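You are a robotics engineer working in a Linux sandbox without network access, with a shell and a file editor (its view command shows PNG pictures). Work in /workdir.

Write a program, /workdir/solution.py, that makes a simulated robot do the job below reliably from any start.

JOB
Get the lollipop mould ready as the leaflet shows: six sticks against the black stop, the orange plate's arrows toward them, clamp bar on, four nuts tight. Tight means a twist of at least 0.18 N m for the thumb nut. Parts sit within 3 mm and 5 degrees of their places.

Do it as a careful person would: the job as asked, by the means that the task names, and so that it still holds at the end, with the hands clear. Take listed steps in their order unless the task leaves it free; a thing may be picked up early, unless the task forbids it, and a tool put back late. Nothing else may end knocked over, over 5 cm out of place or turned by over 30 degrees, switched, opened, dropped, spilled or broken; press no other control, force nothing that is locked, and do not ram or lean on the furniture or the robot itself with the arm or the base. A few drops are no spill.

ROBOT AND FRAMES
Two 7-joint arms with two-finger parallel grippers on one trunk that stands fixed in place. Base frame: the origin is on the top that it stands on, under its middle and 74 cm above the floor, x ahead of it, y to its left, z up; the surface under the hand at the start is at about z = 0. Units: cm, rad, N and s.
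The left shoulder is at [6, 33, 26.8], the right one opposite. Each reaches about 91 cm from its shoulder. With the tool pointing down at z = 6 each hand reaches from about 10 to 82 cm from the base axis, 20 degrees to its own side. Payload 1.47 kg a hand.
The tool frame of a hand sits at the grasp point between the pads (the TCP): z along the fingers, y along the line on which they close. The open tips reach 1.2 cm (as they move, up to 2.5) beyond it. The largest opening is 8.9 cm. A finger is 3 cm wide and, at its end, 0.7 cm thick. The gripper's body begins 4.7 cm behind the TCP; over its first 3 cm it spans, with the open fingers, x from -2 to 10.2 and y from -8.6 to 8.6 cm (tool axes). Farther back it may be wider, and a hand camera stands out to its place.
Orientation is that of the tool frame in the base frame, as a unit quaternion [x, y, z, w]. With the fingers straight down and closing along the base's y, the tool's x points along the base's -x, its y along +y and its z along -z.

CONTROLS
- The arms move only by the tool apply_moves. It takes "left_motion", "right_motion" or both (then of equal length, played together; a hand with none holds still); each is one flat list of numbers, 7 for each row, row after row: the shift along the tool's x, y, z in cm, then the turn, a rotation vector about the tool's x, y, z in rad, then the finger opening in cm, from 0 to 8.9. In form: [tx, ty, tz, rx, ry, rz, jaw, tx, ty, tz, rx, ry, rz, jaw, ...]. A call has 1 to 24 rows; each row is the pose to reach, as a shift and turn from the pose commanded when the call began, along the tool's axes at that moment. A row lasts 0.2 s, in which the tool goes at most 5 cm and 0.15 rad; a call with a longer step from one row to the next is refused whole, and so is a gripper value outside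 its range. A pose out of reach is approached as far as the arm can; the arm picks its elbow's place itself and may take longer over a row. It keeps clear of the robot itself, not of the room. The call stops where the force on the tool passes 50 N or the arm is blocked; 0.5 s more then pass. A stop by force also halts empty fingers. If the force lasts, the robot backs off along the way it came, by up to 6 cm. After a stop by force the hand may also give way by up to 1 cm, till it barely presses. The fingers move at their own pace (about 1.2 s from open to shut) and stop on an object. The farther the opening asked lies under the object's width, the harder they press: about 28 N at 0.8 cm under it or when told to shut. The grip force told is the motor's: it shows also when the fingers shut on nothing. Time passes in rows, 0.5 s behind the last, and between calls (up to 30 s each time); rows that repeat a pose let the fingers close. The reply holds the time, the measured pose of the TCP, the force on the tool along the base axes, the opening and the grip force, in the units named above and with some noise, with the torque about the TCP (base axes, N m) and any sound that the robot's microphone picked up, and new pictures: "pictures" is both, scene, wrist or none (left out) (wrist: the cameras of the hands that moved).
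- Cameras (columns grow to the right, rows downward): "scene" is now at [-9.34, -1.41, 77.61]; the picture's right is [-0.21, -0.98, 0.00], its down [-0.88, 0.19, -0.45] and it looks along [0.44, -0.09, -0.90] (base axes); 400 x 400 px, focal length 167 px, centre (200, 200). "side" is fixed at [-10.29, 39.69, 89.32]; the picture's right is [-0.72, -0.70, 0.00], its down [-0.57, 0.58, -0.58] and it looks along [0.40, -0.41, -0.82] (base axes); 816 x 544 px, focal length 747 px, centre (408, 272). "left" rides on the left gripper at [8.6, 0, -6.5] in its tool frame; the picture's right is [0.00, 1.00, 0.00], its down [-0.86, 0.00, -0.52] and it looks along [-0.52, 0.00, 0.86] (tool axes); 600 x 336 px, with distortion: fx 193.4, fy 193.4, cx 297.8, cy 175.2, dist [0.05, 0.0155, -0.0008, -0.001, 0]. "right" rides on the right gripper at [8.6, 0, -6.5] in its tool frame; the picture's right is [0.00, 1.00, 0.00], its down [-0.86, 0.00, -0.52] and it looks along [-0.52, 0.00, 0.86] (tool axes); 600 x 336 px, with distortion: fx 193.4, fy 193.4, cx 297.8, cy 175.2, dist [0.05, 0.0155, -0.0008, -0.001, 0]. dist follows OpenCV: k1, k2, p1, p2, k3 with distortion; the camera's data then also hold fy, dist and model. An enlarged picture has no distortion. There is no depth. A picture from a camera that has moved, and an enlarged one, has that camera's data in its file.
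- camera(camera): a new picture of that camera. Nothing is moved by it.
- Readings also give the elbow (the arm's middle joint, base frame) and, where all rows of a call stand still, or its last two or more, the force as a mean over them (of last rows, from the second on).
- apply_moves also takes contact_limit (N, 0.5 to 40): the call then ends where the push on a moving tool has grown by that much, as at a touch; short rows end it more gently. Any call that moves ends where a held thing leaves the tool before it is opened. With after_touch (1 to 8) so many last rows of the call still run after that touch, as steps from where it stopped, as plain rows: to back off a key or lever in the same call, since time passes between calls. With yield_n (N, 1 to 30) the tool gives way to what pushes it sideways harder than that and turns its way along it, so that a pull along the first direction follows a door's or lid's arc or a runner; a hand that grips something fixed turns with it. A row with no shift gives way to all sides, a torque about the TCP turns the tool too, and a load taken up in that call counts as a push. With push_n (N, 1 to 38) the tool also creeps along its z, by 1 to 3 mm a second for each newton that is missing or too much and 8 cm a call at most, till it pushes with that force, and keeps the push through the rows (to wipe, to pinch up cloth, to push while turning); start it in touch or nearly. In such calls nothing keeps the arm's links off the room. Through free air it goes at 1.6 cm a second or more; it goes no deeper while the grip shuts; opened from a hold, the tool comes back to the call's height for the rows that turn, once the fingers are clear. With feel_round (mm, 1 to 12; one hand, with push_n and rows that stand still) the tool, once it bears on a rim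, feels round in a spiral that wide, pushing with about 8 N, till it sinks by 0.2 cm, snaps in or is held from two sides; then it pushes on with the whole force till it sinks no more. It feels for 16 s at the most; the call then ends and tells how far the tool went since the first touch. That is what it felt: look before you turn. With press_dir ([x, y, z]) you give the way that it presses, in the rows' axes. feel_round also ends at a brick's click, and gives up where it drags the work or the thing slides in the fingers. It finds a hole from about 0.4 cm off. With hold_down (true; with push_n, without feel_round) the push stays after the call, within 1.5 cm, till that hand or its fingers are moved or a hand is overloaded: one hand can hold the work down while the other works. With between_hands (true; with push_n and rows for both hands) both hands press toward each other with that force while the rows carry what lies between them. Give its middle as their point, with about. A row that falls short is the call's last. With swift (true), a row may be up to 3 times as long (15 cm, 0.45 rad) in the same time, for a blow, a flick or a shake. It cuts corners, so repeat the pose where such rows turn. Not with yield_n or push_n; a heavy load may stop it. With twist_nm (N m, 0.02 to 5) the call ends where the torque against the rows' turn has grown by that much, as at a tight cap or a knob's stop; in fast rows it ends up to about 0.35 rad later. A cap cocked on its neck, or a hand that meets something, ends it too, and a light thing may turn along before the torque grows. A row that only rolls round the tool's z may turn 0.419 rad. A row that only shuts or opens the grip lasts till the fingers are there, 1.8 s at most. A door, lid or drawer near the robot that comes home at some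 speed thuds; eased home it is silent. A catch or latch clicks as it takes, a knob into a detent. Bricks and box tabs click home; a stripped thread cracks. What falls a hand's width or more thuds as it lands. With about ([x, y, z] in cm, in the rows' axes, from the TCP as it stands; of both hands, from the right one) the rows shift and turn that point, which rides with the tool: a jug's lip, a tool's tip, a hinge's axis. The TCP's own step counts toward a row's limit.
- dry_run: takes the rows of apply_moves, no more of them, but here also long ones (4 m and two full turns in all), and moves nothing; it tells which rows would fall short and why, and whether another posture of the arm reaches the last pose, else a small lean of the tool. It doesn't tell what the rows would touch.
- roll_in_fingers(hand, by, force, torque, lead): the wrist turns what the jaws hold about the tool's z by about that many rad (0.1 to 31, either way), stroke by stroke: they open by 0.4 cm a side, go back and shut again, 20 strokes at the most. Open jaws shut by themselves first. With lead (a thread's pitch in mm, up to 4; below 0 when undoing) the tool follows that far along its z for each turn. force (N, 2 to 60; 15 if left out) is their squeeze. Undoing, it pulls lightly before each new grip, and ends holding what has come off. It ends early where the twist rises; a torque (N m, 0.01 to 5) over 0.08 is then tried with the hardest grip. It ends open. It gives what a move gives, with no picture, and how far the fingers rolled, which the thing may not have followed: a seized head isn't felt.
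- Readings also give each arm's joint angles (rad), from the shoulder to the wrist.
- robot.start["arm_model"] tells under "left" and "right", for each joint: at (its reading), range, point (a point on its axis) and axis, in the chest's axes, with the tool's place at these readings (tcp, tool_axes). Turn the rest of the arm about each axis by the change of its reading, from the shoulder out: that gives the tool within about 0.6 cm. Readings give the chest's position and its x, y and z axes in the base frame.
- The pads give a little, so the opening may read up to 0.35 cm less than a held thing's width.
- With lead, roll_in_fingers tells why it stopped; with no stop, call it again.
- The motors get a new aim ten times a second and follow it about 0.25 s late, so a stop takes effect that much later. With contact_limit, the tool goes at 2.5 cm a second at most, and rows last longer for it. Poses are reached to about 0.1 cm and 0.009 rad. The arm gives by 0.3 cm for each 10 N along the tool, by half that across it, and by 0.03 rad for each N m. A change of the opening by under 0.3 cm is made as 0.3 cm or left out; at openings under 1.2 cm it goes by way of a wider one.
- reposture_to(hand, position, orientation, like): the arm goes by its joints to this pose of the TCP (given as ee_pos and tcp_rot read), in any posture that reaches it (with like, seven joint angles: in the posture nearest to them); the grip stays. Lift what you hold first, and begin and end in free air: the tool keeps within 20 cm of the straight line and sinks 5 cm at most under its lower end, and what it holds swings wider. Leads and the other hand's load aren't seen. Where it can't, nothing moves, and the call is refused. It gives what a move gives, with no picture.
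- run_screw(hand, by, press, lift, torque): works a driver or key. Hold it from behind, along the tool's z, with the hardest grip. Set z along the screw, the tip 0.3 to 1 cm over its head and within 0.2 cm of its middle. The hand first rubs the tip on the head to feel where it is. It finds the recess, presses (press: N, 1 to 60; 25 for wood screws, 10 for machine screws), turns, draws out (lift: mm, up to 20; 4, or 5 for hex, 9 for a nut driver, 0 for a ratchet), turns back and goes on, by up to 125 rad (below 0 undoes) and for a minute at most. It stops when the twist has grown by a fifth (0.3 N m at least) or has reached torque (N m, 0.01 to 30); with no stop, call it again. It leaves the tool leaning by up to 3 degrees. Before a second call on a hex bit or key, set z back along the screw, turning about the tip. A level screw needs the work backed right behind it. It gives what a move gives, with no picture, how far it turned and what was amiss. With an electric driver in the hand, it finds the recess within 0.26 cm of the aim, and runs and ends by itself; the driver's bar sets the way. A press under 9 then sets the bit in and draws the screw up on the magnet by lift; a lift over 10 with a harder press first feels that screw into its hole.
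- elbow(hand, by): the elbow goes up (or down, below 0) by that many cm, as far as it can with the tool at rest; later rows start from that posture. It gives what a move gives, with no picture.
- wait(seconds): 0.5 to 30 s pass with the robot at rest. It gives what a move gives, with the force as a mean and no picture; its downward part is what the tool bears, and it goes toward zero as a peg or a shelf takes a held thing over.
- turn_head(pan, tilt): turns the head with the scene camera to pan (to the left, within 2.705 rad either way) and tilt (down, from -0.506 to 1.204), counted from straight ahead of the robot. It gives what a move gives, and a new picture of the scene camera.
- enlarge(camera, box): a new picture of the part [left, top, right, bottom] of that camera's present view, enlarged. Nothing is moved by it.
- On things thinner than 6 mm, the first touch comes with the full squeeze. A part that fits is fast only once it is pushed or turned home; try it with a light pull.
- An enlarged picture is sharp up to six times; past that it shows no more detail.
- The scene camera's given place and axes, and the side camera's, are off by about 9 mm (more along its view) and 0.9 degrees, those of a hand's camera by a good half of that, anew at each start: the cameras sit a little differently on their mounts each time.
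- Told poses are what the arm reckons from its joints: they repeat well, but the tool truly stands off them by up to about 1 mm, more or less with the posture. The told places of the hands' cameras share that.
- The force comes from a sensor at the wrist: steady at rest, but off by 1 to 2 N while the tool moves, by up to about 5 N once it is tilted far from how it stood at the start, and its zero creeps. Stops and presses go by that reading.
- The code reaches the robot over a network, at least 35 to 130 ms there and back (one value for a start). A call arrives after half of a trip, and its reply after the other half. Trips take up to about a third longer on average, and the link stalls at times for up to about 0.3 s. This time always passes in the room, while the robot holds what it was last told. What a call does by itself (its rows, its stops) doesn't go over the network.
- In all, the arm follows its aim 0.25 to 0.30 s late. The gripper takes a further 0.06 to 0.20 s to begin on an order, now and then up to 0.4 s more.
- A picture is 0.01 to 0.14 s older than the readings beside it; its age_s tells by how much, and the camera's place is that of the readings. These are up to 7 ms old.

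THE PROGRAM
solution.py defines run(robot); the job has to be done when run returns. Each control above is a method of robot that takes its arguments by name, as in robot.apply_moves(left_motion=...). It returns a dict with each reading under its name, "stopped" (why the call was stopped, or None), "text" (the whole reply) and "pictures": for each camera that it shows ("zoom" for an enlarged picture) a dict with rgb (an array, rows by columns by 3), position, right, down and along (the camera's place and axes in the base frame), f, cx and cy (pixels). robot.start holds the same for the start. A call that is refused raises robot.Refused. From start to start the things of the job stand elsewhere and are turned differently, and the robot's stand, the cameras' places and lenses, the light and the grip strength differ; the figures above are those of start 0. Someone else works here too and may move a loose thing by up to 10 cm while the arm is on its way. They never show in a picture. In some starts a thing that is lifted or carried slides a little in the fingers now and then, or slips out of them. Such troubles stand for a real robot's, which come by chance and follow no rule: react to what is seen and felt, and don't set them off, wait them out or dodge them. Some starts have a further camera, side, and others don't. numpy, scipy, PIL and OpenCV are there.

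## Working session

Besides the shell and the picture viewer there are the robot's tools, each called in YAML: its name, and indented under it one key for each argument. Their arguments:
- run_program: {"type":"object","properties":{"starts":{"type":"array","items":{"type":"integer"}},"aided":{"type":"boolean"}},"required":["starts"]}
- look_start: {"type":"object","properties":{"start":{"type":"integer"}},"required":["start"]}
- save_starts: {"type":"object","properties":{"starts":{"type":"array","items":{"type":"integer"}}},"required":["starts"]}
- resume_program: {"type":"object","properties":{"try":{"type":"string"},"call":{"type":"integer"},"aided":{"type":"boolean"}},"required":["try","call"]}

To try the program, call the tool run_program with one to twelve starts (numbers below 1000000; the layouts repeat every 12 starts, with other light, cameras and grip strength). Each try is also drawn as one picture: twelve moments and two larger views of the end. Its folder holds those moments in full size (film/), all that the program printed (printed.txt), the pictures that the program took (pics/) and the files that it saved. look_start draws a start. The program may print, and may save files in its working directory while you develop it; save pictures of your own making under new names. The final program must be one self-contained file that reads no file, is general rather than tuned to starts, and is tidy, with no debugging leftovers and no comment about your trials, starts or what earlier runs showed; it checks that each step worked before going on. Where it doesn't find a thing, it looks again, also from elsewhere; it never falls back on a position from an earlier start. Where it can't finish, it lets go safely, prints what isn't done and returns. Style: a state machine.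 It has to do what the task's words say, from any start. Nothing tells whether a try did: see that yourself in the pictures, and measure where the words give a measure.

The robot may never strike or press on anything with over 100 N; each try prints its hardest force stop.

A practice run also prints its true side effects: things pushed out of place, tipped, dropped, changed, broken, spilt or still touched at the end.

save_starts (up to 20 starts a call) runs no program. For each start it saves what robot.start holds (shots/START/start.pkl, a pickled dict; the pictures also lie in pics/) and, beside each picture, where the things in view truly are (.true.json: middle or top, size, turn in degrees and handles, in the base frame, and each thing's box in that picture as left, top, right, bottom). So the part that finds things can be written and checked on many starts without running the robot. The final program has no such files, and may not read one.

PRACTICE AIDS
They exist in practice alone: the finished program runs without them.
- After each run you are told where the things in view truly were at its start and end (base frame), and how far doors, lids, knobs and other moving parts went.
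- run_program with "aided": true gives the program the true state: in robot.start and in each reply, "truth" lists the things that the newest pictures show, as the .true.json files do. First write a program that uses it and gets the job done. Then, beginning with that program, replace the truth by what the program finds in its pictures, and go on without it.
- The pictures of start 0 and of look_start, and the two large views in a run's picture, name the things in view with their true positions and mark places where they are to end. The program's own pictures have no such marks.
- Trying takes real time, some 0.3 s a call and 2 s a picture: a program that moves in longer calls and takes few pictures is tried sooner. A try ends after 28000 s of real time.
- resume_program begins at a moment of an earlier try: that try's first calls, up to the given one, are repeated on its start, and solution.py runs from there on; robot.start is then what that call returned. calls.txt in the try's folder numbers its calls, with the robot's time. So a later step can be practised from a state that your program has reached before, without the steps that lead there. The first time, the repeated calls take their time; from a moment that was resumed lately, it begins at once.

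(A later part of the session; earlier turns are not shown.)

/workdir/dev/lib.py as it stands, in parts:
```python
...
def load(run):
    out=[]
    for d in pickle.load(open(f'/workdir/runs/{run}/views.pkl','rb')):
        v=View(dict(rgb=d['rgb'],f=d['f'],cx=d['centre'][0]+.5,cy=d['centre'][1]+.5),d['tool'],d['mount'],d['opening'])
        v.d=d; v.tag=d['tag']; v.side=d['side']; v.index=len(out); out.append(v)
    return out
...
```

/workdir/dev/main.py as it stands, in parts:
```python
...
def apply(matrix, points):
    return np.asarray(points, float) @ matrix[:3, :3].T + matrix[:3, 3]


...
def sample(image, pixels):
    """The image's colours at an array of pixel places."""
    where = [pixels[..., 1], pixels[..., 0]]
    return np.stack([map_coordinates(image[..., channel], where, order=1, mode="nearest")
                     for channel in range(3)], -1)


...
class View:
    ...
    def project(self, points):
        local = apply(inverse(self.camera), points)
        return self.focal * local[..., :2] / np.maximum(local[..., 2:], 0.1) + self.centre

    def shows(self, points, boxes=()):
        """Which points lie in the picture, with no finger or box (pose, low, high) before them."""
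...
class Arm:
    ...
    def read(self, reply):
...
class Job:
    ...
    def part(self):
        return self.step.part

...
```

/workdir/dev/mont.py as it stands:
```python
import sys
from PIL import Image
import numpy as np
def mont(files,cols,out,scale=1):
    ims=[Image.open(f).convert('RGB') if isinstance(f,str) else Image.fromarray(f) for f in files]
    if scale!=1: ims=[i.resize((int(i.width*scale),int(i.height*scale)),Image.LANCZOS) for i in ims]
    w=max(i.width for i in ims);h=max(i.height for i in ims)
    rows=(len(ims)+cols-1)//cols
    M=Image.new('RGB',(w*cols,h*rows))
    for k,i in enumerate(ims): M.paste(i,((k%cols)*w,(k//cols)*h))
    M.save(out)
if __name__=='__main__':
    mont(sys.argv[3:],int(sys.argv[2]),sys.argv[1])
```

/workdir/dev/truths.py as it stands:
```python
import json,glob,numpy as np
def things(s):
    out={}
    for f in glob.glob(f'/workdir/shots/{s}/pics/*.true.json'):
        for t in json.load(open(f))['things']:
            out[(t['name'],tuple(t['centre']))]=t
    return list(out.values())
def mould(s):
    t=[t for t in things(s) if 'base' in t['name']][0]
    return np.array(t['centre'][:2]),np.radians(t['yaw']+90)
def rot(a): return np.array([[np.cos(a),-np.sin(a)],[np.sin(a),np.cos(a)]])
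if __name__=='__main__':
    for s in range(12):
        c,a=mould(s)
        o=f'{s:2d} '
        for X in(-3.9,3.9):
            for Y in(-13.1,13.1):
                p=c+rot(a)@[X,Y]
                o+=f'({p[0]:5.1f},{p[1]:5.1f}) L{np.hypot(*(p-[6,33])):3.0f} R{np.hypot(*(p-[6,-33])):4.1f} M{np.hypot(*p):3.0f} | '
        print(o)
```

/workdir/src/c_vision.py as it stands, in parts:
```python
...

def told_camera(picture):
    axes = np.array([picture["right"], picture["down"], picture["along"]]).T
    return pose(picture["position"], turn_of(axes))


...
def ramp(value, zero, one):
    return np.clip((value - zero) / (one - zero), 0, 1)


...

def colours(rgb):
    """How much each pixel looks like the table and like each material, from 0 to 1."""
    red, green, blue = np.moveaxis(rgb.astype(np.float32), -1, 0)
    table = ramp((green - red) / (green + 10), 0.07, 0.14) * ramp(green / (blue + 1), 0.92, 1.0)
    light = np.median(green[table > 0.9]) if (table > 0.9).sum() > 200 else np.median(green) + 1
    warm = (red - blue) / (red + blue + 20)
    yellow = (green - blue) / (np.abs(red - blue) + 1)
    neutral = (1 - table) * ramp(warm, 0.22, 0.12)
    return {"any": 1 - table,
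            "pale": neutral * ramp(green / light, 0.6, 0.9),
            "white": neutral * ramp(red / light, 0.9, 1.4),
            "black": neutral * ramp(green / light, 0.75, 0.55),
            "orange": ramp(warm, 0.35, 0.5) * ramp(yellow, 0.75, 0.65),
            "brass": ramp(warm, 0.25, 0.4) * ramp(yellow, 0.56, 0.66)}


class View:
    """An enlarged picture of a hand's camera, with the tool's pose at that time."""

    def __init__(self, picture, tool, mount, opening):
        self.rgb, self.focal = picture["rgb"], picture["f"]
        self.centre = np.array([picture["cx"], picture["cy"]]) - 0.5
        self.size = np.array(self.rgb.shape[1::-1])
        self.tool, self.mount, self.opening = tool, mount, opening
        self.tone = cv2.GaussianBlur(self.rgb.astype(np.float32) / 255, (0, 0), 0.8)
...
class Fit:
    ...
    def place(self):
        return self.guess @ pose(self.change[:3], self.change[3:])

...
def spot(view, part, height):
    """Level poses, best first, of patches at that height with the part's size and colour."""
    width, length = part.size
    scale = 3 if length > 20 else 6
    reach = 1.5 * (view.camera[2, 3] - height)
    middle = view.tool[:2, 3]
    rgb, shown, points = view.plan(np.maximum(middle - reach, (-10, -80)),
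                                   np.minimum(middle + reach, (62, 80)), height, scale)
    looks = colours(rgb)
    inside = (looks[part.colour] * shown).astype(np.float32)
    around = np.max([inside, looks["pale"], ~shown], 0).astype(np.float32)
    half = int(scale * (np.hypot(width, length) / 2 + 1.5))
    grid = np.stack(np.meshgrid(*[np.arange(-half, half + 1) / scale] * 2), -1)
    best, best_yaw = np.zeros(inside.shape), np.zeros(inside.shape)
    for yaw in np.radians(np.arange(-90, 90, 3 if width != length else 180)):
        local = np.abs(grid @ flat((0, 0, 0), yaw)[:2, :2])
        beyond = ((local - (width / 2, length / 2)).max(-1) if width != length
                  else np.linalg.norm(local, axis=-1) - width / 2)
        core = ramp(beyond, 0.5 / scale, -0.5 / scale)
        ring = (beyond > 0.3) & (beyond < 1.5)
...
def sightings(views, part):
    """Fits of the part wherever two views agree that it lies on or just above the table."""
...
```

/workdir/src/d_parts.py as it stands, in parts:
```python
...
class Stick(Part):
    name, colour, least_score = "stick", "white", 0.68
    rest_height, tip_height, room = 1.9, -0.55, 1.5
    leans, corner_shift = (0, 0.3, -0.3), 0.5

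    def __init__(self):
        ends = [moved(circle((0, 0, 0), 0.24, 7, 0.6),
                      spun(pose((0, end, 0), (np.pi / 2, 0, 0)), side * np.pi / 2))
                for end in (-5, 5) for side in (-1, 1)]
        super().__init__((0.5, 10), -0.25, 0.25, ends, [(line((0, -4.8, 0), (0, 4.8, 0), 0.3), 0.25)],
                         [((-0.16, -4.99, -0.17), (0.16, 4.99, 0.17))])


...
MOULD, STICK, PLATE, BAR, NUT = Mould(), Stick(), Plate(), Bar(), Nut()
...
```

View /workdir/start0/pics/000_side.png

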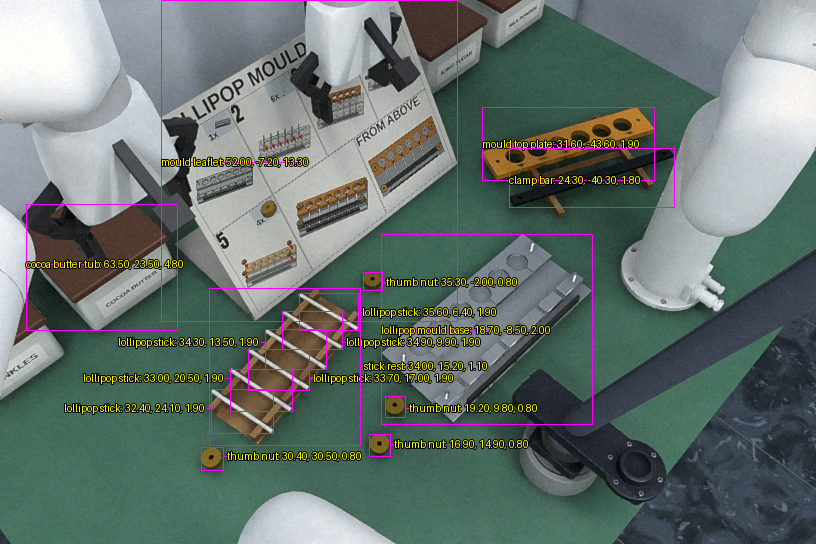

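```bash
cd /workdir && cat dev/lib.py; cat dev/mock.py; ls runs; ls runs/010_start24; head -c 2500 runs/010_start34/trace.txt
```

```text
import sys,pickle,glob,time,os
sys.path[:0]=['/workdir/dev']
exec(''.join(open(f).read() for f in sorted(glob.glob('/workdir/src/[a-z]_*.py'))))
from mont import mont
np.set_printoptions(precision=3,suppress=True,linewidth=200)
def load(run):
    out=[]
    for d in pickle.load(open(f'/workdir/runs/{run}/views.pkl','rb')):
        v=View(dict(rgb=d['rgb'],f=d['f'],cx=d['centre'][0]+.5,cy=d['centre'][1]+.5),d['tool'],d['mount'],d['opening'])
        v.d=d; v.tag=d['tag']; v.side=d['side']; v.index=len(out); out.append(v)
    return out
def tpose(t,z=0): return flat(t['centre'][:2]+[z],np.radians(t['yaw']+90))
def draw(v,items,scale=1.0,hidden=()):
    im=cv2.resize(v.rgb,None,fx=scale,fy=scale,interpolation=cv2.INTER_CUBIC)
    for sh,pl in items:
        rows=sh.outline(apply(inverse(pl),v.camera[:3,3]));P=apply(pl,rows[:,:3]);P=P[v.shows(P,sh.solid(pl)+list(hidden))]
        for u in v.project(P): cv2.circle(im,tuple(np.round(((u+0.5)*scale-0.5)*8).astype(int).tolist()),6,(255,0,0),-1,cv2.LINE_AA,3)
    return im
import lib,sys
from lib import *
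from truths import things
class Refused(Exception): pass
class Mock:
    Refused=Refused
    def __init__(s,n):
        s.start=pickle.load(open(f'/workdir/shots/{n}/start.pkl','rb')); s.t=0; s.log=[]
        s.ch={h:Chain(s.start['arm_model'][h],np.array(s.start['chest position'])) for h in('left','right')}
        s.q={h:np.array(s.start[h+'_joint angles']) for h in s.ch}; s.w={h:8.9 for h in s.ch}; s.tz=0; s.turn=0; s.n={'r':0,'a':0,'short':0}
    def T(s,h): return s.ch[h].forward(s.q[h][None])[2][0]
    def rep(s,stopped=None):
        r={'stopped':stopped,'text':''}
        for h in s.ch:
            T=s.T(h); r.update({h+'_ee_pos':T[:3,3],h+'_tcp_rot':Rotation.from_matrix(T[:3,:3]).as_quat(),h+'_joint angles':s.q[h],h+'_grip_width':s.w[h],h+'_contact_force':[0,0,0],h+'_wrist_torque':[0,0,s.tz]})
        return r
    def play(s,kw,check):
        h='left' if 'left_motion' in kw else 'right'; rows=np.reshape(kw[h+'_motion'],(-1,7)); T=s.T(h); q=s.q[h]; A=pose(kw.get('about',(0,0,0))); last=T; ok=True
        assert len(rows)<=24,len(rows)
        for r in rows:
            G=T@A@pose(r[:3],r[3:6])@inverse(A)
            if check: assert gap(G,last)<5.001 and angle_between(G,last)<(0.419 if abs(r[3])+abs(r[4])<1e-9 else 0.1501),(gap(G,last),angle_between(G,last))
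            last=G; q,re=s.ch[h].solve(G[None],q[None],8); q=q[0]; ok&=bool(re[0]) and s.ch[h].slack(q[None])[0]>0
        return h,q,ok,rows
    def dry_run(s,**kw):
        ok=s.play(kw,False)[2]; s.n['short']+=not ok
        return {'text':'ok' if ok else 'short'}
    def apply_moves(s,**kw):
        h,q,ok,rows=s.play(kw,True); s.q[h]=q; s.t+=0.6+0.2*len(rows); s.n['a']+=1
        j=rows[-1,6]; w=s.job.part.size[0] if s.job.todo else 0; s.w[h]=max(j,w) if j<w else j
        if j>2.6: s.tz=0
        if 'twist_nm' in kw:
            s.turn+=np.linalg.norm(rows[-1,3:6])
            if s.turn>40: s.tz=0.22; s.turn=0; return s.rep('twist')
        return s.rep()
    def reposture_to(s,hand,position,like,orientation):
        q=np.array(like); s.t+=0.6+np.abs(q-s.q[hand]).max()/0.75; s.q[hand]=q; s.n['r']+=1; return s.rep()
class FFit:
    def __init__(s,shape,guess,*a,**k): s.place=guess; s.support=1
lib.Fit=FFit
Arm.look=lambda s,p=None:None
Plate.by_arrows=lambda s,p,v:p
def go(n):
    T=things(n%12); r=Mock(n); J=Job(r); r.job=J
    def sight(views,part):
        nm={MOULD:'mould base',STICK:'lollipop stick',PLATE:'top plate',BAR:'clamp bar',NUT:'thumb nut'}[part]
        return [FFit(None,spun(tpose(t,part.rest_height),np.pi/2*(part is STICK))) for t in T if nm in t['name']]
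    lib.sightings=sight; lib.true_mount=lambda f,t:(t,J.mould,0)
    o=[]
    cg=J.choose_grip; cs=J.choose_sweep
    def g(h): x=cg(h); o.append(f"{J.step.name[0]}{x[0].side[0].upper()}{lean_of(x[1]):.1f}".replace('-0.0','').replace('0.0','')); return x
    def w(): x=cs(); o.append(f"[{x[0].side[0].upper()}{x[1][0]} {x[1][1]-x[1][2]:.1f}]"); return x
    J.choose_grip=g; J.choose_sweep=w
    t0=time.time(); J.run(); print(n,f'sim {r.t:.0f} cpu {time.time()-t0:.0f}',r.n,' '.join(o))
for n in map(int,sys.argv[1:]): go(n)
002_start0
003_start0
004_start0
005_start0
006_start1
006_start10
006_start2
006_start3
006_start6
006_start9
007_start6
008_start6
009_start12
009_start13
009_start14
009_start15
009_start16
009_start17
009_start18
009_start19
009_start20
009_start21
009_start22
009_start23
010_start24
010_start31
010_start34
calls.txt
film
film.png
pics
printed.txt
solution.py
trace.txt
views.pkl
== stick 1:prepare t=0 call=0
1 3.2 repos L0 [37.97,65.16,16.1] y-162.8 l0.06 w8.87 g0.1 F[-0.1,0.0,-0.1] T[0.0,-0.01,0.0] q[-2.2,0.0,1.4,2.3,0.0,0.8,-0.5] 
2 5.1 repos R0 [38.6,-33.53,24.82] y-99.0 l-0.00 w8.87 g0.0 F[-0.2,0.0,0.0] T[-0.01,-0.02,0.0] q[-0.0,-0.5,0.0,2.5,0.0,1.2,-1.4] 
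3 8.4 repos R0 [37.94,-65.15,16.1] y163.0 l0.06 w8.87 g0.0 F[0.1,0.1,-0.1] T[-0.01,0.01,0.01] q[-2.1,0.0,1.3,2.3,0.1,0.8,-0.6] 
== stick 1:survey t=8 call=3
4 11.7 repos L0 [38.53,34.94,24.78] y100.2 l-0.00 w8.87 g0.1 F[0.2,0.0,0.2] T[0.0,0.02,0.0] q[-0.0,-0.5,-0.0,2.4,-0.0,1.2,-1.4] 
5 13.6 repos L0 [30.02,14.01,27.0] y17.1 l0.40 w8.87 g0.0 F[0.1,-0.1,0.1] T[0.01,0.03,0.0] q[0.7,-0.4,-0.2,2.3,0.2,1.5,-2.4] 
6 13.6 enlar [45, 25, 555, 311] view0
7 13.6 dry_r every row is in reach
8 15.0 apply L2 [23.92,8.02,26.98] y17.1 l0.40 w8.87 g0.0 F[0.1,-0.1,0.0] T[0.01,0.02,0.0] q[0.7,-0.4,-0.0,2.3,0.3,1.5,-2.2] 
9 15.0 enlar [45, 25, 555, 311] view1
   # found ['[19.93, 15.45, 1.09] y-5.5 p-0.000 r0.000']
== stick 1:find t=15 call=9
== stick 1:calibrate t=15 call=9
10 15.0 dry_r every row is in reach
11 18.2 apply L3 [20.54,15.52,16.53] y-5.1 l0.31 w8.87 g0.1 F[0.2,-0.1,0.0] T[0.02,0.03,0.0] q[0.8,-0.6,-0.1,2.7,0.2,1.3,-2.6] 
12 18.2 enlar [136, 80, 460, 261] view2
   # fit mould [2] sup 0.89 [20.1, 15.39, 1.03] y-5.5 p0.000 r-0.000 d [1.8, -0.4, 10.3, 0.2, 0.1, -0.6]
   # fit mould [2] sup 0.89 [20.1, 15.39, 1.03] y-5.5 p0.000 r-0.000 d [-0.0, -0.0, 0.0, 0.0, 0.0, 0.0]
13 18.2 dry_r every row is in reach
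14 20.7 apply L7 [17.95,7.01,13.55] y46.1 l-0.00 w8.87 g0.0 F[0.0,0.1,-0.2] T[0.0,0.01,0.0] q[0.7,-0.6,0.5,2.8,0.3,0.9,-1.4] 
15 20.7 enlar [43, 11, 584, 313] view3
   # fit mould [3] sup 0.92 [19.61, 15.33, 0.02] y-5.5 p-0.000 r0.001 d [-6.3, -1.0, 0.2, -0.2, -1.4, 0.2]
   # fit mould [3] sup 0.92 [19.61, 15.33, 0.02] y-5.5 p-0.000 r0.001 d [0.0, 0.0, -0.0, -0.0, -0.1, -0.0]
16 20.7 dry_r every row is in reach
17 23.1 apply L7 [19.59,14.73,13.65] y97.5 l0.00 w8.87 g0.0 F[0.2,-0.1,0.0] T[0.02,0.03,0.0] q[0.5,-0.9,0.5,3.0,0.4,1.1,-0.8] 
18 23.1 enlar [68, 0, 600, 298] view4
   # fit mould [4] sup 0.94 [19.91, 14.75, 0.08] y-5.8 p-0.001 r-0.005 d [-0.8, 0.4, 0.8, -1.3, 5.0, -0.2]
   # fit mould [4] sup 0.94 [19.91, 14.75, 0.08] y-5.8 p-0.001 r-0.005 d [-0.0, 0.0, -0.0, -0.0, 0.3, 0.0]
19 26.7 repos L0 [18.13,9.41,13.72] y154.6 l0.25 w8.87 g0.0 F[0.2,0.1,0.0] T[0.0,0.04,0.0] q[1.8,-0.9,-0.6,3.0,-0.8,1.0,1.4] 
20 26.7 enlar [0, 32, 493, 308] view5
   # fit mould [5] sup 0.92 [19.97, 14.
```

```bash
cd /workdir && grep -n -A14 "pick" runs/010_start31/trace.txt | cut -c1-260 | head -80
```

```text
47:== stick 1:pick t=41 call=28
48-29 41.9 apply L2 [40.13,11.69,5.28] y8.3 l0.00 w1.98 g0.0 F[-0.3,-0.1,0.2] T[0.0,-0.04,0.0] q[0.6,0.1,-0.1,2.5,0.0,0.5,-2.4] 
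49-30 43.5 apply L5 [40.1,11.71,3.77] y8.3 l-0.00 w1.98 g0.1 F[0.0,0.0,0.0] T[0.0,0.01,0.01] q[0.6,0.2,-0.1,2.5,0.0,0.5,-2.5] 
50-31 44.9 apply L1 [40.08,11.71,3.76] y8.3 l-0.01 w0.48 g25.8 F[-0.1,0.0,-0.1] T[0.0,-0.01,0.0] q[0.6,0.1,-0.1,2.5,0.0,0.5,-2.4] 
51-32 45.9 apply L2 [40.02,11.77,8.63] y8.3 l-0.00 w0.48 g26.0 F[0.1,-0.1,-0.2] T[0.02,0.0,0.0] q[0.6,0.0,-0.1,2.5,0.0,0.6,-2.4] 
52-== stick 1:carry t=46 call=32
53-33 45.9 dry_r every row is in reach
54-34 49.0 apply L12 [25.61,-20.03,8.63] y97.7 l0.00 w0.48 g26.1 F[0.0,0.0,0.3] T[0.0,0.0,-0.01] q[1.2,0.5,0.0,1.8,-0.0,0.8,-0.2] 
55-== stick 1:track_mould t=49 call=34
56-35 49.0 enlar [64, 86, 511, 336] view9
57-   # fit mould [9] sup 0.87 [25.01, -10.0, -0.01] y7.5 p-0.000 r-0.001 d [0.4, 0.0, -0.3, -0.5, 1.2, 0.3]
58-   # fit mould [9] sup 0.87 [25.01, -10.0, -0.01] y7.5 p-0.000 r-0.001 d [0.4, 0.0, -0.3, -0.5, 1.2, 0.3]
59-== stick 1:lower t=49 call=35
60-== stick 1:measure_grip t=49 call=35
61-36 49.0 enlar [188, 138, 415, 265] view10
--
86:== stick 2:pick t=64 call=49
87-50 65.3 apply L2 [39.58,15.28,5.18] y8.5 l0.00 w1.98 g0.1 F[-0.2,-0.1,0.1] T[0.02,-0.04,0.0] q[0.6,0.1,-0.1,2.6,0.0,0.5,-2.5] 
88-51 66.9 apply L5 [39.56,15.19,3.85] y8.0 l-0.00 w1.98 g0.0 F[0.0,-0.1,0.1] T[0.01,0.0,0.01] q[0.6,0.1,-0.1,2.6,0.0,0.5,-2.5] 
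89-52 68.3 apply L1 [39.57,15.23,3.84] y8.4 l-0.00 w0.48 g26.2 F[0.0,0.0,0.3] T[0.01,-0.01,0.0] q[0.6,0.1,-0.1,2.6,0.0,0.5,-2.5] 
90-53 69.4 apply L2 [39.52,15.24,8.66] y8.4 l-0.00 w0.48 g26.2 F[-0.1,-0.2,0.2] T[0.02,-0.02,0.0] q[0.6,-0.0,-0.1,2.6,-0.0,0.6,-2.5] 
91-== stick 2:carry t=69 call=53
92-54 69.4 dry_r every row is in reach
93-55 72.5 apply L12 [24.96,-15.97,8.62] y97.4 l0.01 w0.48 g26.0 F[0.0,0.2,0.1] T[-0.02,-0.02,0.0] q[1.1,0.4,0.1,2.0,-0.1,0.8,-0.2] 
94-== stick 2:track_mould t=72 call=55
95-56 72.5 enlar [0, 10, 581, 336] view13
96-   # fit assembly [13] sup 0.90 [24.99, -9.99, -0.01] y7.6 p-0.000 r-0.001 d [-0.2, 0.1, 0.0, -0.5, 1.1, 1.0]
97-== stick 2:lower t=72 call=56
98-== stick 2:measure_grip t=72 call=56
99-57 72.5 enlar [189, 137, 415, 264] view14
100-   # fit stick [14] sup 0.81 [24.95, -15.91, 6.6] y7.2 p-0.005 r-0.004 d [0.1, 0.7, -0.5, 0.0, -0.0, -1.2]
--
133:== stick 2:pick t=96 call=76
134-77 97.5 apply L2 [39.17,18.84,5.25] y8.4 l0.00 w1.98 g0.1 F[-0.2,0.1,-0.1] T[-0.01,-0.02,0.0] q[0.4,-0.0,-0.0,2.6,0.0,0.5,-2.6] 
135-78 99.1 apply L5 [39.04,18.88,3.78] y8.4 l-0.00 w1.98 g0.1 F[-0.2,-0.1,0.4] T[0.03,-0.04,0.01] q[0.4,0.0,-0.0,2.7,0.0,0.4,-2.6] 
136-79 100.6 apply L1 [39.03,18.89,3.77] y8.4 l-0.00 w0.48 g25.7 F[-0.1,-0.1,0.2] T[0.02,-0.02,0.01] q[0.4,0.0,-0.0,2.7,0.0,0.4,-2.6] 
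137-80 101.6 apply L2 [38.95,18.89,8.67] y8.4 l-0.00 w0.48 g26.3 F[0.1,0.1,0.0] T[-0.02,0.0,0.0] q[0.4,-0.1,-0.0,2.6,-0.0,0.6,-2.6] 
138-== stick 2:carry t=102 call=80
139-81 101.6 dry_r every row is in reach
140-82 104.7 apply L12 [24.95,-16.11,8.53] y97.8 l0.00 w0.48 g26.0 F[0.3,-0.2,0.1] T[0.02,0.03,0.01] q[1.0,0.4,0.2,2.0,-0.1,0.8,-0.1] 
141-== stick 2:track_mould t=105 call=82
142-83 104.7 enlar [0, 12, 579, 336] view19
143-   # fit assembly [19] sup 0.87 [24.99, -10.02, 0.04] y7.6 p-0.001 r-0.001 d [-0.1, -0.3, 0.4, -0.6, 0.9, -0.1]
144-   # fit assembly [19] sup 0.87 [24.99, -10.02, 0.04] y7.6 p-0.001 r-0.001 d [-0.1, -0.3, 0.4, -0.6, 0.9, -0.1]
145-== stick 2:lower t=105 call=83
146-== stick 2:measure_grip t=105 call=83
147-84 104.7 enlar [188, 138, 415, 265] view20
--
181:== stick 2:pick t=128 call=103
182-104 129.7 apply L2 [38.65,22.5,5.29] y8.0 l-0.00 w2.05 g0.2 F[0.1,0.1,0.4] T[-0.02,0.0,0.0] q[0.3,-0.1,-0.0,2.7,-0.0,0.5,-2.7] 
183-105 131.3 apply L5 [38.54,22.44,3.85] y8.5 l0.00 w2.05 g0.1 F[-0.3,0.2,0.2] T[-0.03,-0.05,0.02] q[0.3,-0.0,-0.0,2.7,0.0,0.4,-2.7] 
184-106 132.7 apply L1 [38.54,22.44,3.85] y8.5 l0.00 w0.48 g25.9 F[-0.1,0.1,0.1] T[-0.01,-0.02,0.01] q[0.3,-0.0,-0.0,2.7,0.0,0.4,-2.7] 
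185-107 133.7 apply L2 [38.49,22.47,8.62] y8.5 l-0.00 w0.26 g0.7 F[0.0,0.3,0.3] T[-0.04,-0.01,0.02] q[0.3,-0.2,-0.0,2.7,-0.0,0.6,-2.7] 
186-== stick 2:carry t=134 call=107
187-108 133.7 dry_r every row is in reach
188-109 134.5 apply L12 [38.94,20.43,8.53] y13.7 l0.00 w0.0 g22.9 F[0.0,0.3,0.3] T[-0.04,-0.02,0.0] q[0.4,-0.1,0.0,2.7,0.0,0.6,-2.5] stopped in row 1 (left hand): the held thing left the tool; the commanded pose is now the measured one
189-   # TROUBLE carry the left hand was stopped on its way
190-== stick 2:give_up t=134 call=109
191-110 135.7 apply L1 [38.95,20.4,8.53] y13.7 l0.00 w1.41 g0.0 F[-0.1,0.1,0.5] T[-0.01,-0.02,0.0] q[0.4,-0.1,0.0,2.7,0.0,0.6,-2.5] 
192-== stick 2:finish t=136 call=110
193-111 136.5 apply L1 [38.91,20.42,12.03] y13.7 l-0.00 w1.41 g0.1 F[0.0,0.2,0.3] T[-0.03,0.0,-0.01] q[0.4,-0.2,0.0,2.6,0.0,0.7,-2.5] 
194-112 138.5 repos L0 [37.86,39.85,24.86] y104.8 l0.00 w1.41 g0.1 F[0.1,0.2,0.3] T[-0.03,0.0,0.0] q[-0.2,-0.5,-0.0,2.4,-0.0,1.2,-1.5] 
195-113 141.6 repos L0 [37.99,65.15,16.15] y-163.0 l0.06 w1.41 g0.1 F[0.0,0.0,0.3] T[0.0,-0.01,0.01] q[-2.1,0.0,1.3,2.3,0.1,0.8,-0.5] 
```

```bash
cd /workdir && cat dev/v4.py dev/v5.py dev/truths.py dev/mont.py; cat dev/t_collect.py | head -60; head -20 runs/010_start24/calls.txt | cut -c1-200
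```

```text
from lib import *
from truths import things
MT=pickle.load(open('mounts.pkl','rb'))
for s in range(12,24):
    V=load(f'009_start{s}'); T=things(s%12)
    for v in V: v.mount=MT[s,v.side]
    o=f'{s} '
    for part,name,side,idx in((MOULD,'mould base','right',(1,2)),(STICK,'lollipop stick','left',(0,1)),(NUT,'thumb nut','left',(0,1)),(PLATE,'top plate','right',(0,1)),(BAR,'clamp bar','right',(0,1))):
        W=[v for v in V if v.side==side]; W=[W[i] for i in idx]
        t0=time.time();F=sightings(W,part); tt=[t for t in T if name in t['name']]
        o+=f'|{part.name[:3]} {time.time()-t0:.1f}s '
        for f in F:
            d=min(np.hypot(*(f.place[:2,3]-t['centre'][:2])) for t in tt)
            o+=f'{f.support:.2f}/{d:.1f}/{f.place[2,3]:.1f} '
    print(o)
from lib import *
V=load('010_start24')
ims=[]
for i in(6,22):
    v=V[i]; rgb,sh,_=v.plan((22,-6),(48,32),1.9,6); c=colours(rgb)
    ims+=[v.rgb,np.hstack([cv2.resize(x,None,fx=1.4,fy=1.4) for x in(rgb,(np.dstack([c['white'],c['pale'],c['any']])*255).astype(np.uint8))])]
    print([ (p[:2,3].round(1)) for p in spot(v,STICK,1.9)])
    y=int((13.5+6)*6); print(rgb[y-4:y+5,int((34.3-22)*6)].tolist(), np.median(rgb[c['any']<0.1],0))
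mont(ims,2,'m1.png')
import json,glob,numpy as np
def things(s):
    out={}
    for f in glob.glob(f'/workdir/shots/{s}/pics/*.true.json'):
        for t in json.load(open(f))['things']:
            out[(t['name'],tuple(t['centre']))]=t
    return list(out.values())
def mould(s):
    t=[t for t in things(s) if 'base' in t['name']][0]
    return np.array(t['centre'][:2]),np.radians(t['yaw']+90)
def rot(a): return np.array([[np.cos(a),-np.sin(a)],[np.sin(a),np.cos(a)]])
if __name__=='__main__':
    for s in range(12):
        c,a=mould(s)
        o=f'{s:2d} '
        for X in(-3.9,3.9):
            for Y in(-13.1,13.1):
                p=c+rot(a)@[X,Y]
                o+=f'({p[0]:5.1f},{p[1]:5.1f}) L{np.hypot(*(p-[6,33])):3.0f} R{np.hypot(*(p-[6,-33])):4.1f} M{np.hypot(*p):3.0f} | '
        print(o)
import sys
from PIL import Image
import numpy as np
def mont(files,cols,out,scale=1):
    ims=[Image.open(f).convert('RGB') if isinstance(f,str) else Image.fromarray(f) for f in files]
    if scale!=1: ims=[i.resize((int(i.width*scale),int(i.height*scale)),Image.LANCZOS) for i in ims]
    w=max(i.width for i in ims);h=max(i.height for i in ims)
    rows=(len(ims)+cols-1)//cols
    M=Image.new('RGB',(w*cols,h*rows))
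    for k,i in enumerate(ims): M.paste(i,((k%cols)*w,(k//cols)*h))
    M.save(out)
if __name__=='__main__':
    mont(sys.argv[3:],int(sys.argv[2]),sys.argv[1])
def run(robot):
    robot=Spy(robot)
    T0={t['name']+str(i):t for i,t in enumerate(robot.start['truth'])}
    get=lambda n:[t for t in T0.values() if n in t['name']]
    L,R=Arm(robot,'left'),Arm(robot,'right');L.other=R;R.other=L
    M=tpose(get('mould base')[0]); my=yaw_of(M)
    def tryit(A,tag,goals,pts,jaw=None):
        q,sc=A.rate(goals); i=int(np.argmax(np.minimum(sc,0.7)-0.01*np.arange(len(sc))))
        try: A.travel(goals[i],height=9,jaw=jaw)
        except Trouble as e: print('TROUBLE',tag,e); return
        NOW['tag']=tag; A.look(pts)
    box=lambda P,x,y,z:apply(P,[(a*x,b*y,z) for a in(-1,1) for b in(-1,1)])
    try:
        L.park();R.park()
        for A in(L,R):
            s=A.sign
            for y in(36,8):
                tryit(A,'survey',[downward((34,s*y,28),s*0.15+(0.3 if y>30 else 0)*s*0,0.4)],None)
            for yaw,lean,d in((0,0.3,24),(1.2,0,20),(2.3,0,18),(3.3,0,20)):
                tryit(A,'calib',[A.camera_at(apply(M,(0,dy,2)),d+dd,my+s*(yaw+da),lean) for dd in(0,4) for da in(0,0.3,-0.3) for dy in(0,-5,5)],box(M,8,15.5,2))
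            if A is L:
                t=get('lollipop stick')[2];P=tpose(t)
                tryit(A,'stick',[downward(t['centre'][:2]+[8],yaw_of(P)+a) for a in(0,np.pi)],box(P,6,3,2),2.2)
                for t in get('thumb nut')[:3:2]:
                    tryit(A,'nut',[downward(apply(downward(t['centre'][:2]+[5.5],y,l),(0,0,-2)),y,l) for l in(0,-.3,.5,-.5) for y in np.arange(0,6.2,0.5)],box(tpose(t),2.5,2.5,1),4.5)
            else:
                for n in('top plate','clamp bar'):
                    t=get(n)[0];P=tpose(t)
                    tryit(A,n+' far',[A.camera_at(t['centre'],24,yaw_of(P)+a,l) for l in(.3,0.5,0) for a in(0,np.pi,1.57,-1.57)],box(P,4,16,2),8.9)
                    tryit(A,n,[downward(apply(downward(t['centre'][:2]+[8],yaw_of(P)+a,l),(0,0,-2)),yaw_of(P)+a,l) for l in(0,.3,.5) for a in(1.5708,-1.5708)],box(P,4,16,2),8.0)
            A.fingers(8.9);A.park()
    finally: dump()
    print('fallbacks',open('trace.txt').read().count('reposture'),'short',open('trace.txt').read().count('short'))
1 4.9 s reposture_to
2 6.8 s reposture_to
3 10.0 s reposture_to
4 13.3 s reposture_to
5 15.1 s reposture_to
6 15.2 s enlarge
7 15.3 s dry_run
8 16.4 s apply_moves
9 16.4 s enlarge
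10 19.8 s reposture_to
11 19.8 s enlarge
12 20.1 s dry_run
13 22.3 s apply_moves
14 22.4 s enlarge
15 22.6 s dry_run
16 24.6 s apply_moves
17 24.6 s enlarge
18 24.9 s dry_run
19 27.1 s apply_moves
20 27.1 s enlarge
```

```bash
cd /workdir && cat > dev/w1.py <<'E'
from lib import *
ims=[]
for run in ['010_start24','010_start31','010_start34']:
    V=load(run)
    print(run,[(v.index,v.tag.split(':')[1][:5]) for v in V])
    k=[v for v in V if v.tag.endswith('inspect')][:2]
    ims+=[v.rgb for v in k]
print([i.shape for i in ims])
W=np.vstack([np.hstack([cv2.resize(i,(640,360),interpolation=cv2.INTER_AREA) for i in ims[2*k:2*k+2]]) for k in range(len(ims)//2)])
cv2.imwrite('/workdir/dev/m1.png',W[...,::-1])
E
python3 dev/w1.py
```

```text
010_start24 [(0, 'surve'), (1, 'surve'), (2, 'calib'), (3, 'calib'), (4, 'calib'), (5, 'calib'), (6, 'surve'), (7, 'surve'), (8, 'surve'), (9, 'surve'), (10, 'surve'), (11, 'surve'), (12, 'surve'), (13, 'surve'), (14, 'surve'), (15, 'surve'), (16, 'surve'), (17, 'surve'), (18, 'calib'), (19, 'calib'), (20, 'calib'), (21, 'calib'), (22, 'surve'), (23, 'surve'), (24, 'appro'), (25, 'surve'), (26, 'surve'), (27, 'surve'), (28, 'surve'), (29, 'surve'), (30, 'surve'), (31, 'surve'), (32, 'surve'), (33, 'surve'), (34, 'surve'), (35, 'surve'), (36, 'surve'), (37, 'surve'), (38, 'surve'), (39, 'appro'), (40, 'track'), (41, 'measu'), (42, 'inspe'), (43, 'appro'), (44, 'track'), (45, 'measu'), (46, 'inspe'), (47, 'surve'), (48, 'surve'), (49, 'surve'), (50, 'surve'), (51, 'surve'), (52, 'surve'), (53, 'surve'), (54, 'surve'), (55, 'surve'), (56, 'surve'), (57, 'surve'), (58, 'surve'), (59, 'surve'), (60, 'surve'), (61, 'appro'), (62, 'track'), (63, 'measu'), (64, 'inspe'), (65, 'surve'), (66, 'surve'), (67, 'surve'), (68, 'surve'), (69, 'surve'),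 (70, 'surve'), (71, 'surve'), (72, 'surve'), (73, 'surve'), (74, 'surve'), (75, 'surve'), (76, 'surve'), (77, 'surve'), (78, 'surve'), (79, 'appro'), (80, 'track'), (81, 'measu')]
010_start31 [(0, 'surve'), (1, 'surve'), (2, 'calib'), (3, 'calib'), (4, 'calib'), (5, 'calib'), (6, 'surve'), (7, 'surve'), (8, 'appro'), (9, 'track'), (10, 'measu'), (11, 'inspe'), (12, 'appro'), (13, 'track'), (14, 'measu'), (15, 'inspe'), (16, 'surve'), (17, 'surve'), (18, 'appro'), (19, 'track'), (20, 'measu'), (21, 'inspe'), (22, 'surve'), (23, 'surve'), (24, 'appro')]
010_start34 [(0, 'surve'), (1, 'surve'), (2, 'calib'), (3, 'calib'), (4, 'calib'), (5, 'calib'), (6, 'surve'), (7, 'surve'), (8, 'surve'), (9, 'surve'), (10, 'appro'), (11, 'track'), (12, 'measu'), (13, 'inspe'), (14, 'appro'), (15, 'track'), (16, 'measu'), (17, 'inspe'), (18, 'surve'), (19, 'surve'), (20, 'surve'), (21, 'surve'), (22, 'appro'), (23, 'track'), (24, 'measu'), (25, 'inspe'), (26, 'appro'), (27, 'track'), (28, 'measu'), (29, 'track'), (30, 'measu'), (31, 'inspe'), (32, 'surve'), (33, 'surve'), (34, 'surve'), (35, 'surve'), (36, 'appro'), (37, 'track'), (38, 'measu'), (39, 'inspe')]
[(332, 600, 3), (332, 600, 3), (332, 600, 3), (332, 600, 3), (332, 600, 3), (332, 600, 3)]
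```

View /workdir/dev/m1.png

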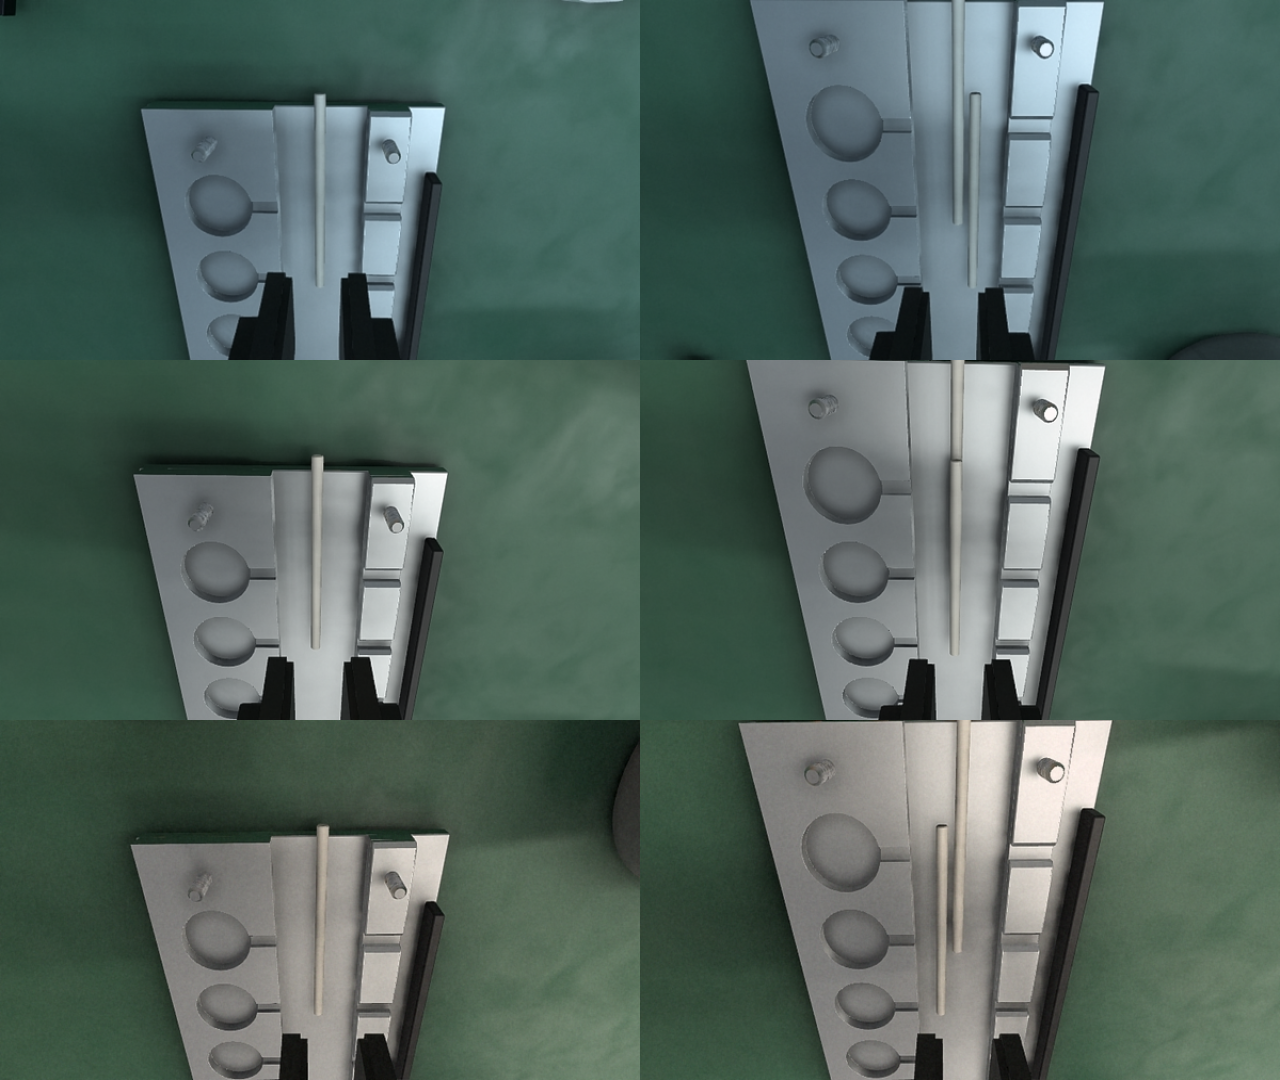

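```bash
cd /workdir/dev && cat > w2.py <<'E'
from lib import *
def wb(rgb):
    x=rgb.astype(np.float32)+1
    g=(x[...,0]<0.83*x[...,1])&(x[...,2]<0.97*x[...,1])&(x[...,1]>25)
    t=np.median(x[g],0); sh=np.median(x[g]/x[g][:,1:2],0)
    return x/(sh/(0.75,1,0.835))/t[1],sh
for run in ['010_start24','010_start31','010_start34']:
    V=load(run)
    for v in V:
        if v.tag.split(':')[1] not in('inspect','approach'): continue
        f=v.d['fits'][-1]
        if f['support']<.6: continue
        x,sh=wb(v.rgb)
        P=f['place']; ys=np.linspace(-4.5,4.5,30)
        o=f"{run[-2:]} {v.side[0]} {v.tag[-7:]} {sh.round(2)}"
        for dx in(0,0.7):
            pts=apply(P,np.c_[np.full(30,dx),ys,np.full(30,0.1)]); pts=pts[v.shows(pts)]
            c=sample(x,v.project(pts)); w=(c[:,0]-c[:,2])/(c[:,0]+c[:,2]); 
            o+=f" | g {np.percentile(c[:,1],[10,50,90]).round(1)} warm {np.percentile(w,[10,50,90]).round(3)} gr {np.median((c[:,1]-c[:,0])/c[:,1]):.2f}"
        print(o)
E
python3 w2.py
```

```text
24 l pproach [0.64 1.   0.92] | g [1.9 2.1 2.1] warm [0.05  0.054 0.056] gr -0.03 | g [0.3 1.  1.2] warm [0.089 0.263 0.377] gr -0.26
24 l pproach [0.59 1.   0.89] | g [2.2 2.4 2.4] warm [0.076 0.079 0.082] gr -0.13 | g [0.5 0.8 1.1] warm [0.167 0.369 0.424] gr -0.45
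24 l pproach [0.58 1.   0.89] | g [2.  2.2 2.3] warm [0.081 0.083 0.085] gr -0.14 | g [0.5 0.8 1.1] warm [0.298 0.366 0.423] gr -0.46
24 l pproach [0.59 1.   0.88] | g [2.1 2.3 2.4] warm [0.078 0.081 0.083] gr -0.13 | g [0.5 0.8 1. ] warm [0.154 0.369 0.422] gr -0.46
24 l inspect [0.6 1.  0.9] | g [2.1 2.1 2.2] warm [0.079 0.081 0.083] gr -0.12 | g [1.3 1.5 1.6] warm [0.026 0.028 0.03 ] gr -0.06
24 l pproach [0.58 1.   0.88] | g [2.1 2.3 2.4] warm [0.081 0.082 0.085] gr -0.14 | g [0.6 0.8 1.1] warm [0.171 0.374 0.411] gr -0.47
31 l pproach [0.66 1.   0.81] | g [2.1 2.3 2.3] warm [0.07  0.071 0.074] gr -0.13 | g [0.5 0.8 1.1] warm [0.216 0.381 0.468] gr -0.48
31 l inspect [0.73 1.   0.84] | g [1.8 1.9 1.9] warm [0.039 0.041 0.045] gr -0.03 | g [1.3 1.4 1.8] warm [-0.004  0.001  0.007] gr 0.01
31 l pproach [0.67 1.   0.81] | g [2.2 2.4 2.4] warm [0.067 0.068 0.07 ] gr -0.12 | g [0.5 0.8 1.1] warm [0.215 0.363 0.478] gr -0.45
31 l inspect [0.72 1.   0.84] | g [1.8 1.9 2. ] warm [0.041 0.043 0.045] gr -0.03 | g [1.1 1.3 1.6] warm [-0.002  0.002  0.006] gr 0.00
31 l pproach [0.67 1.   0.81] | g [2.2 2.4 2.5] warm [0.065 0.066 0.067] gr -0.12 | g [0.6 0.8 1.1] warm [0.252 0.374 0.492] gr -0.46
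31 l inspect [0.72 1.   0.84] | g [1.4 1.6 1.7] warm [0.044 0.047 0.052] gr -0.03 | g [1.  1.1 1.2] warm [0.022 0.025 0.029] gr -0.01
31 l pproach [0.68 1.   0.82] | g [2.  2.3 2.3] warm [0.063 0.064 0.066] gr -0.11 | g [0.6 0.8 1. ] warm [0.232 0.366 0.452] gr -0.44
34 l pproach [0.74 1.   0.79] | g [2.  2.1 2.2] warm [0.046 0.049 0.055] gr -0.07 | g [0.4 0.9 1.1] warm [0.258 0.324 0.474] gr -0.37
34 l inspect [0.74 1.   0.79] | g [1.9 2.  2.1] warm [0.048 0.051 0.054] gr -0.07 | g [1.7 1.9 2. ] warm [0.009 0.012 0.018] gr -0.04
34 l pproach [0.75 1.   0.79] | g [2.3 2.4 2.4] warm [0.043 0.046 0.049] gr -0.06 | g [0.4 1.  1.2] warm [0.138 0.308 0.468] gr -0.34
34 l inspect [0.75 1.   0.8 ] | g [1.9 2.  2.2] warm [0.041 0.047 0.051] gr -0.05 | g [1.2 1.3 1.8] warm [-0.     0.005  0.012] gr -0.02
34 l pproach [0.78 1.   0.8 ] | g [2.2 2.2 2.3] warm [0.03  0.035 0.039] gr -0.02 | g [0.3 0.9 1.2] warm [0.166 0.291 0.442] gr -0.30
34 l inspect [0.75 1.   0.8 ] | g [1.9 2.1 2.2] warm [0.042 0.046 0.052] gr -0.05 | g [0.9 1.  1.3] warm [0.012 0.017 0.028] gr -0.03
34 l pproach [0.78 1.   0.81] | g [1.9 2.  2. ] warm [0.03  0.033 0.037] gr -0.02 | g [0.3 0.8 1. ] warm [0.169 0.291 0.439] gr -0.29
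34 l pproach [0.78 1.   0.81] | g [1.9 1.9 2. ] warm [0.028 0.033 0.037] gr -0.01 | g [0.3 0.9 1. ] warm [0.174 0.284 0.384] gr -0.27
34 l inspect [0.74 1.   0.8 ] | g [1.6 1.7 1.9] warm [0.047 0.052 0.056] gr -0.07 | g [1.1 1.4 1.7] warm [0.014 0.052 0.072] gr -0.06
```

```bash
cd /workdir && python3 - <<'E'
import re
def sub(f,a,b):
    s=open(f).read(); assert s.count(a)==1,(f,a,s.count(a)); open(f,'w').write(s.replace(a,b))
s=open('src/c_vision.py').read()
i=s.index('def colours'); j=s.index('class View')
s=s[:i]+'''def balanced(rgb):
    """The picture without its colour cast, in units of the green table's brightness."""
    rgb = rgb.astype(np.float32) + 1
    shares = rgb / rgb[..., 1:2]
    table = (shares[..., 0] < 0.83) & (shares[..., 2] < 0.97) & (rgb[..., 1] > 25)
    if table.sum() < 200:
        return rgb / np.median(rgb)
    return rgb * TABLE_TINT / np.median(shares[table], 0) / np.median(rgb[table][:, 1])


def colours(rgb):
    """How much each pixel of a plan looks like each material, from 0 to 1."""
    red, green, blue = np.moveaxis(balanced(rgb), -1, 0)
    table = ramp((green - red) / (green + 0.1), 0.07, 0.14) * ramp(green / (blue + 0.01), 0.92, 1.0)
    warm = (red - blue) / (red + blue + 0.2)
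    yellow = (green - blue) / (np.abs(red - blue) + 0.01)
    neutral = (1 - table) * ramp(warm, 0.22, 0.12)
    cream = (255 * ramp(np.where(neutral > 0.5, warm, -1), -0.15, 0.15)).astype(np.uint8)
    creamier = 0.3 / 255 * (cream.astype(float) - cv2.medianBlur(cream, 15))
    return {"any": 1 - table,
            "cream": neutral * ramp(red, 0.9, 1.4) * ramp(creamier, 0.008, 0.025),
            "black": neutral * ramp(green, 0.75, 0.55),
            "orange": ramp(warm, 0.35, 0.5) * ramp(yellow, 0.75, 0.65),
            "brass": ramp(warm, 0.25, 0.4) * ramp(yellow, 0.56, 0.66)}


'''+s[j:]
s=s.replace('''vision

def told_camera''','''vision

TABLE_TINT = np.array([0.75, 1, 0.835])


def told_camera''')
open('src/c_vision.py','w').write(s)
sub('src/c_vision.py','''    looks = colours(rgb)
    inside = (looks[part.colour] * shown).astype(np.float32)
    around = np.max([inside, looks["pale"], ~shown], 0).astype(np.float32)
''','''    inside = (colours(rgb)[part.colour] * shown).astype(np.float32)
    around = np.maximum(inside, ~shown)
''')
sub('src/d_parts.py','"stick", "white", 0.68','"stick", "cream", 0.6')
E
cd dev; cat > w3.py <<'E'
from lib import *
from truths import things
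MT=pickle.load(open('mounts.pkl','rb'))
for s in range(12,24):
    V=load(f'009_start{s}'); T=things(s%12)
    for v in V: v.mount=MT[s,v.side]
    o=f'{s} '
    for part,name,side,idx in((MOULD,'mould base','right',(1,2)),(STICK,'lollipop stick','left',(0,1)),(NUT,'thumb nut','left',(0,1)),(PLATE,'top plate','right',(0,1)),(BAR,'clamp bar','right',(0,1))):
        W=[v for v in V if v.side==side]; W=[W[i] for i in idx]
        F=sightings(W,part); tt=[t for t in T if name in t['name']]
        d=[min(np.hypot(*(f.place[:2,3]-t['centre'][:2])) for t in tt) for f in F]
        o+=f'|{part.name[:3]} {sum(x<2 for x in d)} '+' '.join(f'FALSE{f.place[:3,3].round(0)}{f.support:.2f}' for f,x in zip(F,d) if x>=2)
    print(o)
for run in ['010_start24','010_start31','010_start34']:
    V=[v for v in load(run) if v.tag.endswith('survey')]
    for a,b in list(zip(V[::2],V[1::2]))[1::2]:
        F=sightings([a,b],STICK)
        print(run,a.index,a.side[0],' '.join(f'{f.place[:3,3].round(1)}{f.support:.2f}' for f in F).replace('  ',' '))
E
python3 w3.py
```

```text
12 |mou 1 |sti 6 |nut 4 |ora 0 |cla 0 
13 |mou 1 |sti 6 |nut 4 |ora 0 |cla 0 
14 |mou 1 |sti 3 |nut 4 |ora 0 |cla 0 
15 |mou 0 |sti 6 |nut 2 |ora 0 |cla 0 
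16 |mou 1 |sti 5 |nut 2 |ora 0 |cla 0 
17 |mou 0 |sti 6 |nut 2 |ora 1 |cla 0 
18 |mou 1 |sti 5 |nut 1 |ora 0 |cla 0 
19 |mou 1 |sti 6 |nut 3 |ora 0 |cla 0 
20 |mou 1 |sti 5 |nut 2 |ora 0 |cla 0 
21 |mou 1 |sti 3 |nut 3 |ora 0 |cla 0 
22 |mou 0 |sti 4 |nut 2 |ora 1 |cla 0 
23 |mou 1 |sti 5 |nut 4 |ora 0 |cla 0 
010_start24 6 l [33.1 20.6 1.9]0.99 [35.  9.9 1.9]1.00 [34.3 13.5 1.9]1.00 [33.7 17.1 1.9]0.99 [35.6 6.4 1.9]0.97
010_start24 10 l 
010_start24 14 l [34.3 13.4 2.1]0.97 [34.9 9.9 2.1]0.98 [35.6 6.4 2.1]0.99
010_start24 22 r [32.4 24.2 1.8]0.72 [33.7 17.1 1.8]0.88 [33.1 20.8 1.7]0.83 [34.3 13.5 1.9]0.92
010_start24 27 l [32.5 23.9 1.7]0.99 [34.9 9.8 1.8]0.95 [35.6 6.3 1.8]0.93 [34.3 13.4 1.8]0.97 [33.6 17.  1.9]0.98 [33. 20.5 1.8]0.98
010_start24 31 l [32.5 24.1 1.9]0.99 [33. 20.6 1.8]0.99 [33.7 17.1 1.8]1.00 [34.9 9.9 1.8]1.00 [34.3 13.5 1.8]1.00 [35.6 6.3 1.7]0.99
010_start24 35 l 
010_start24 47 l [33.1 20.6 1.9]0.99 [34.9 10.  2. ]1.00 [35.6 6.4 2. ]0.99 [33.7 17.1 2. ]0.98 [ 16.7 -14.7  1.1]0.94
010_start24 51 l [ 17.2 -18.3  1.5]0.74
010_start24 55 l [34.9 9.9 2. ]0.98 [35.6 6.4 1.9]0.98 [44.1 7.6 4.5]0.82
010_start24 59 r [33.1 20.7 1.8]0.83 [33.7 17.1 1.8]0.90
010_start24 67 l [35.7 5.7 1.3]0.89 [35.1 9.3 1.3]0.90 [33.1 20.3 1.4]0.93
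010_start24 71 l [33. 20.6 2. ]0.99 [34.9 10.  1.9]1.00 [35.5 6.4 1.9]0.99
010_start24 75 l 
010_start31 6 l [40.1 11.8 1.8]0.99 [38.5 22.6 1.8]0.96 [39. 19.  1.8]0.98 [38.1 26.2 1.7]0.97 [39.5 15.4 1.8]0.97
010_start31 22 l [37.8 26.1 2.1]0.94 [38.5 22.6 1.9]0.96 [ 23.3 -16.  1.7]0.88 [ 25.7 -20.1  1.2]0.95
010_start34 6 l 
010_start34 18 l 
010_start34 32 l 
```

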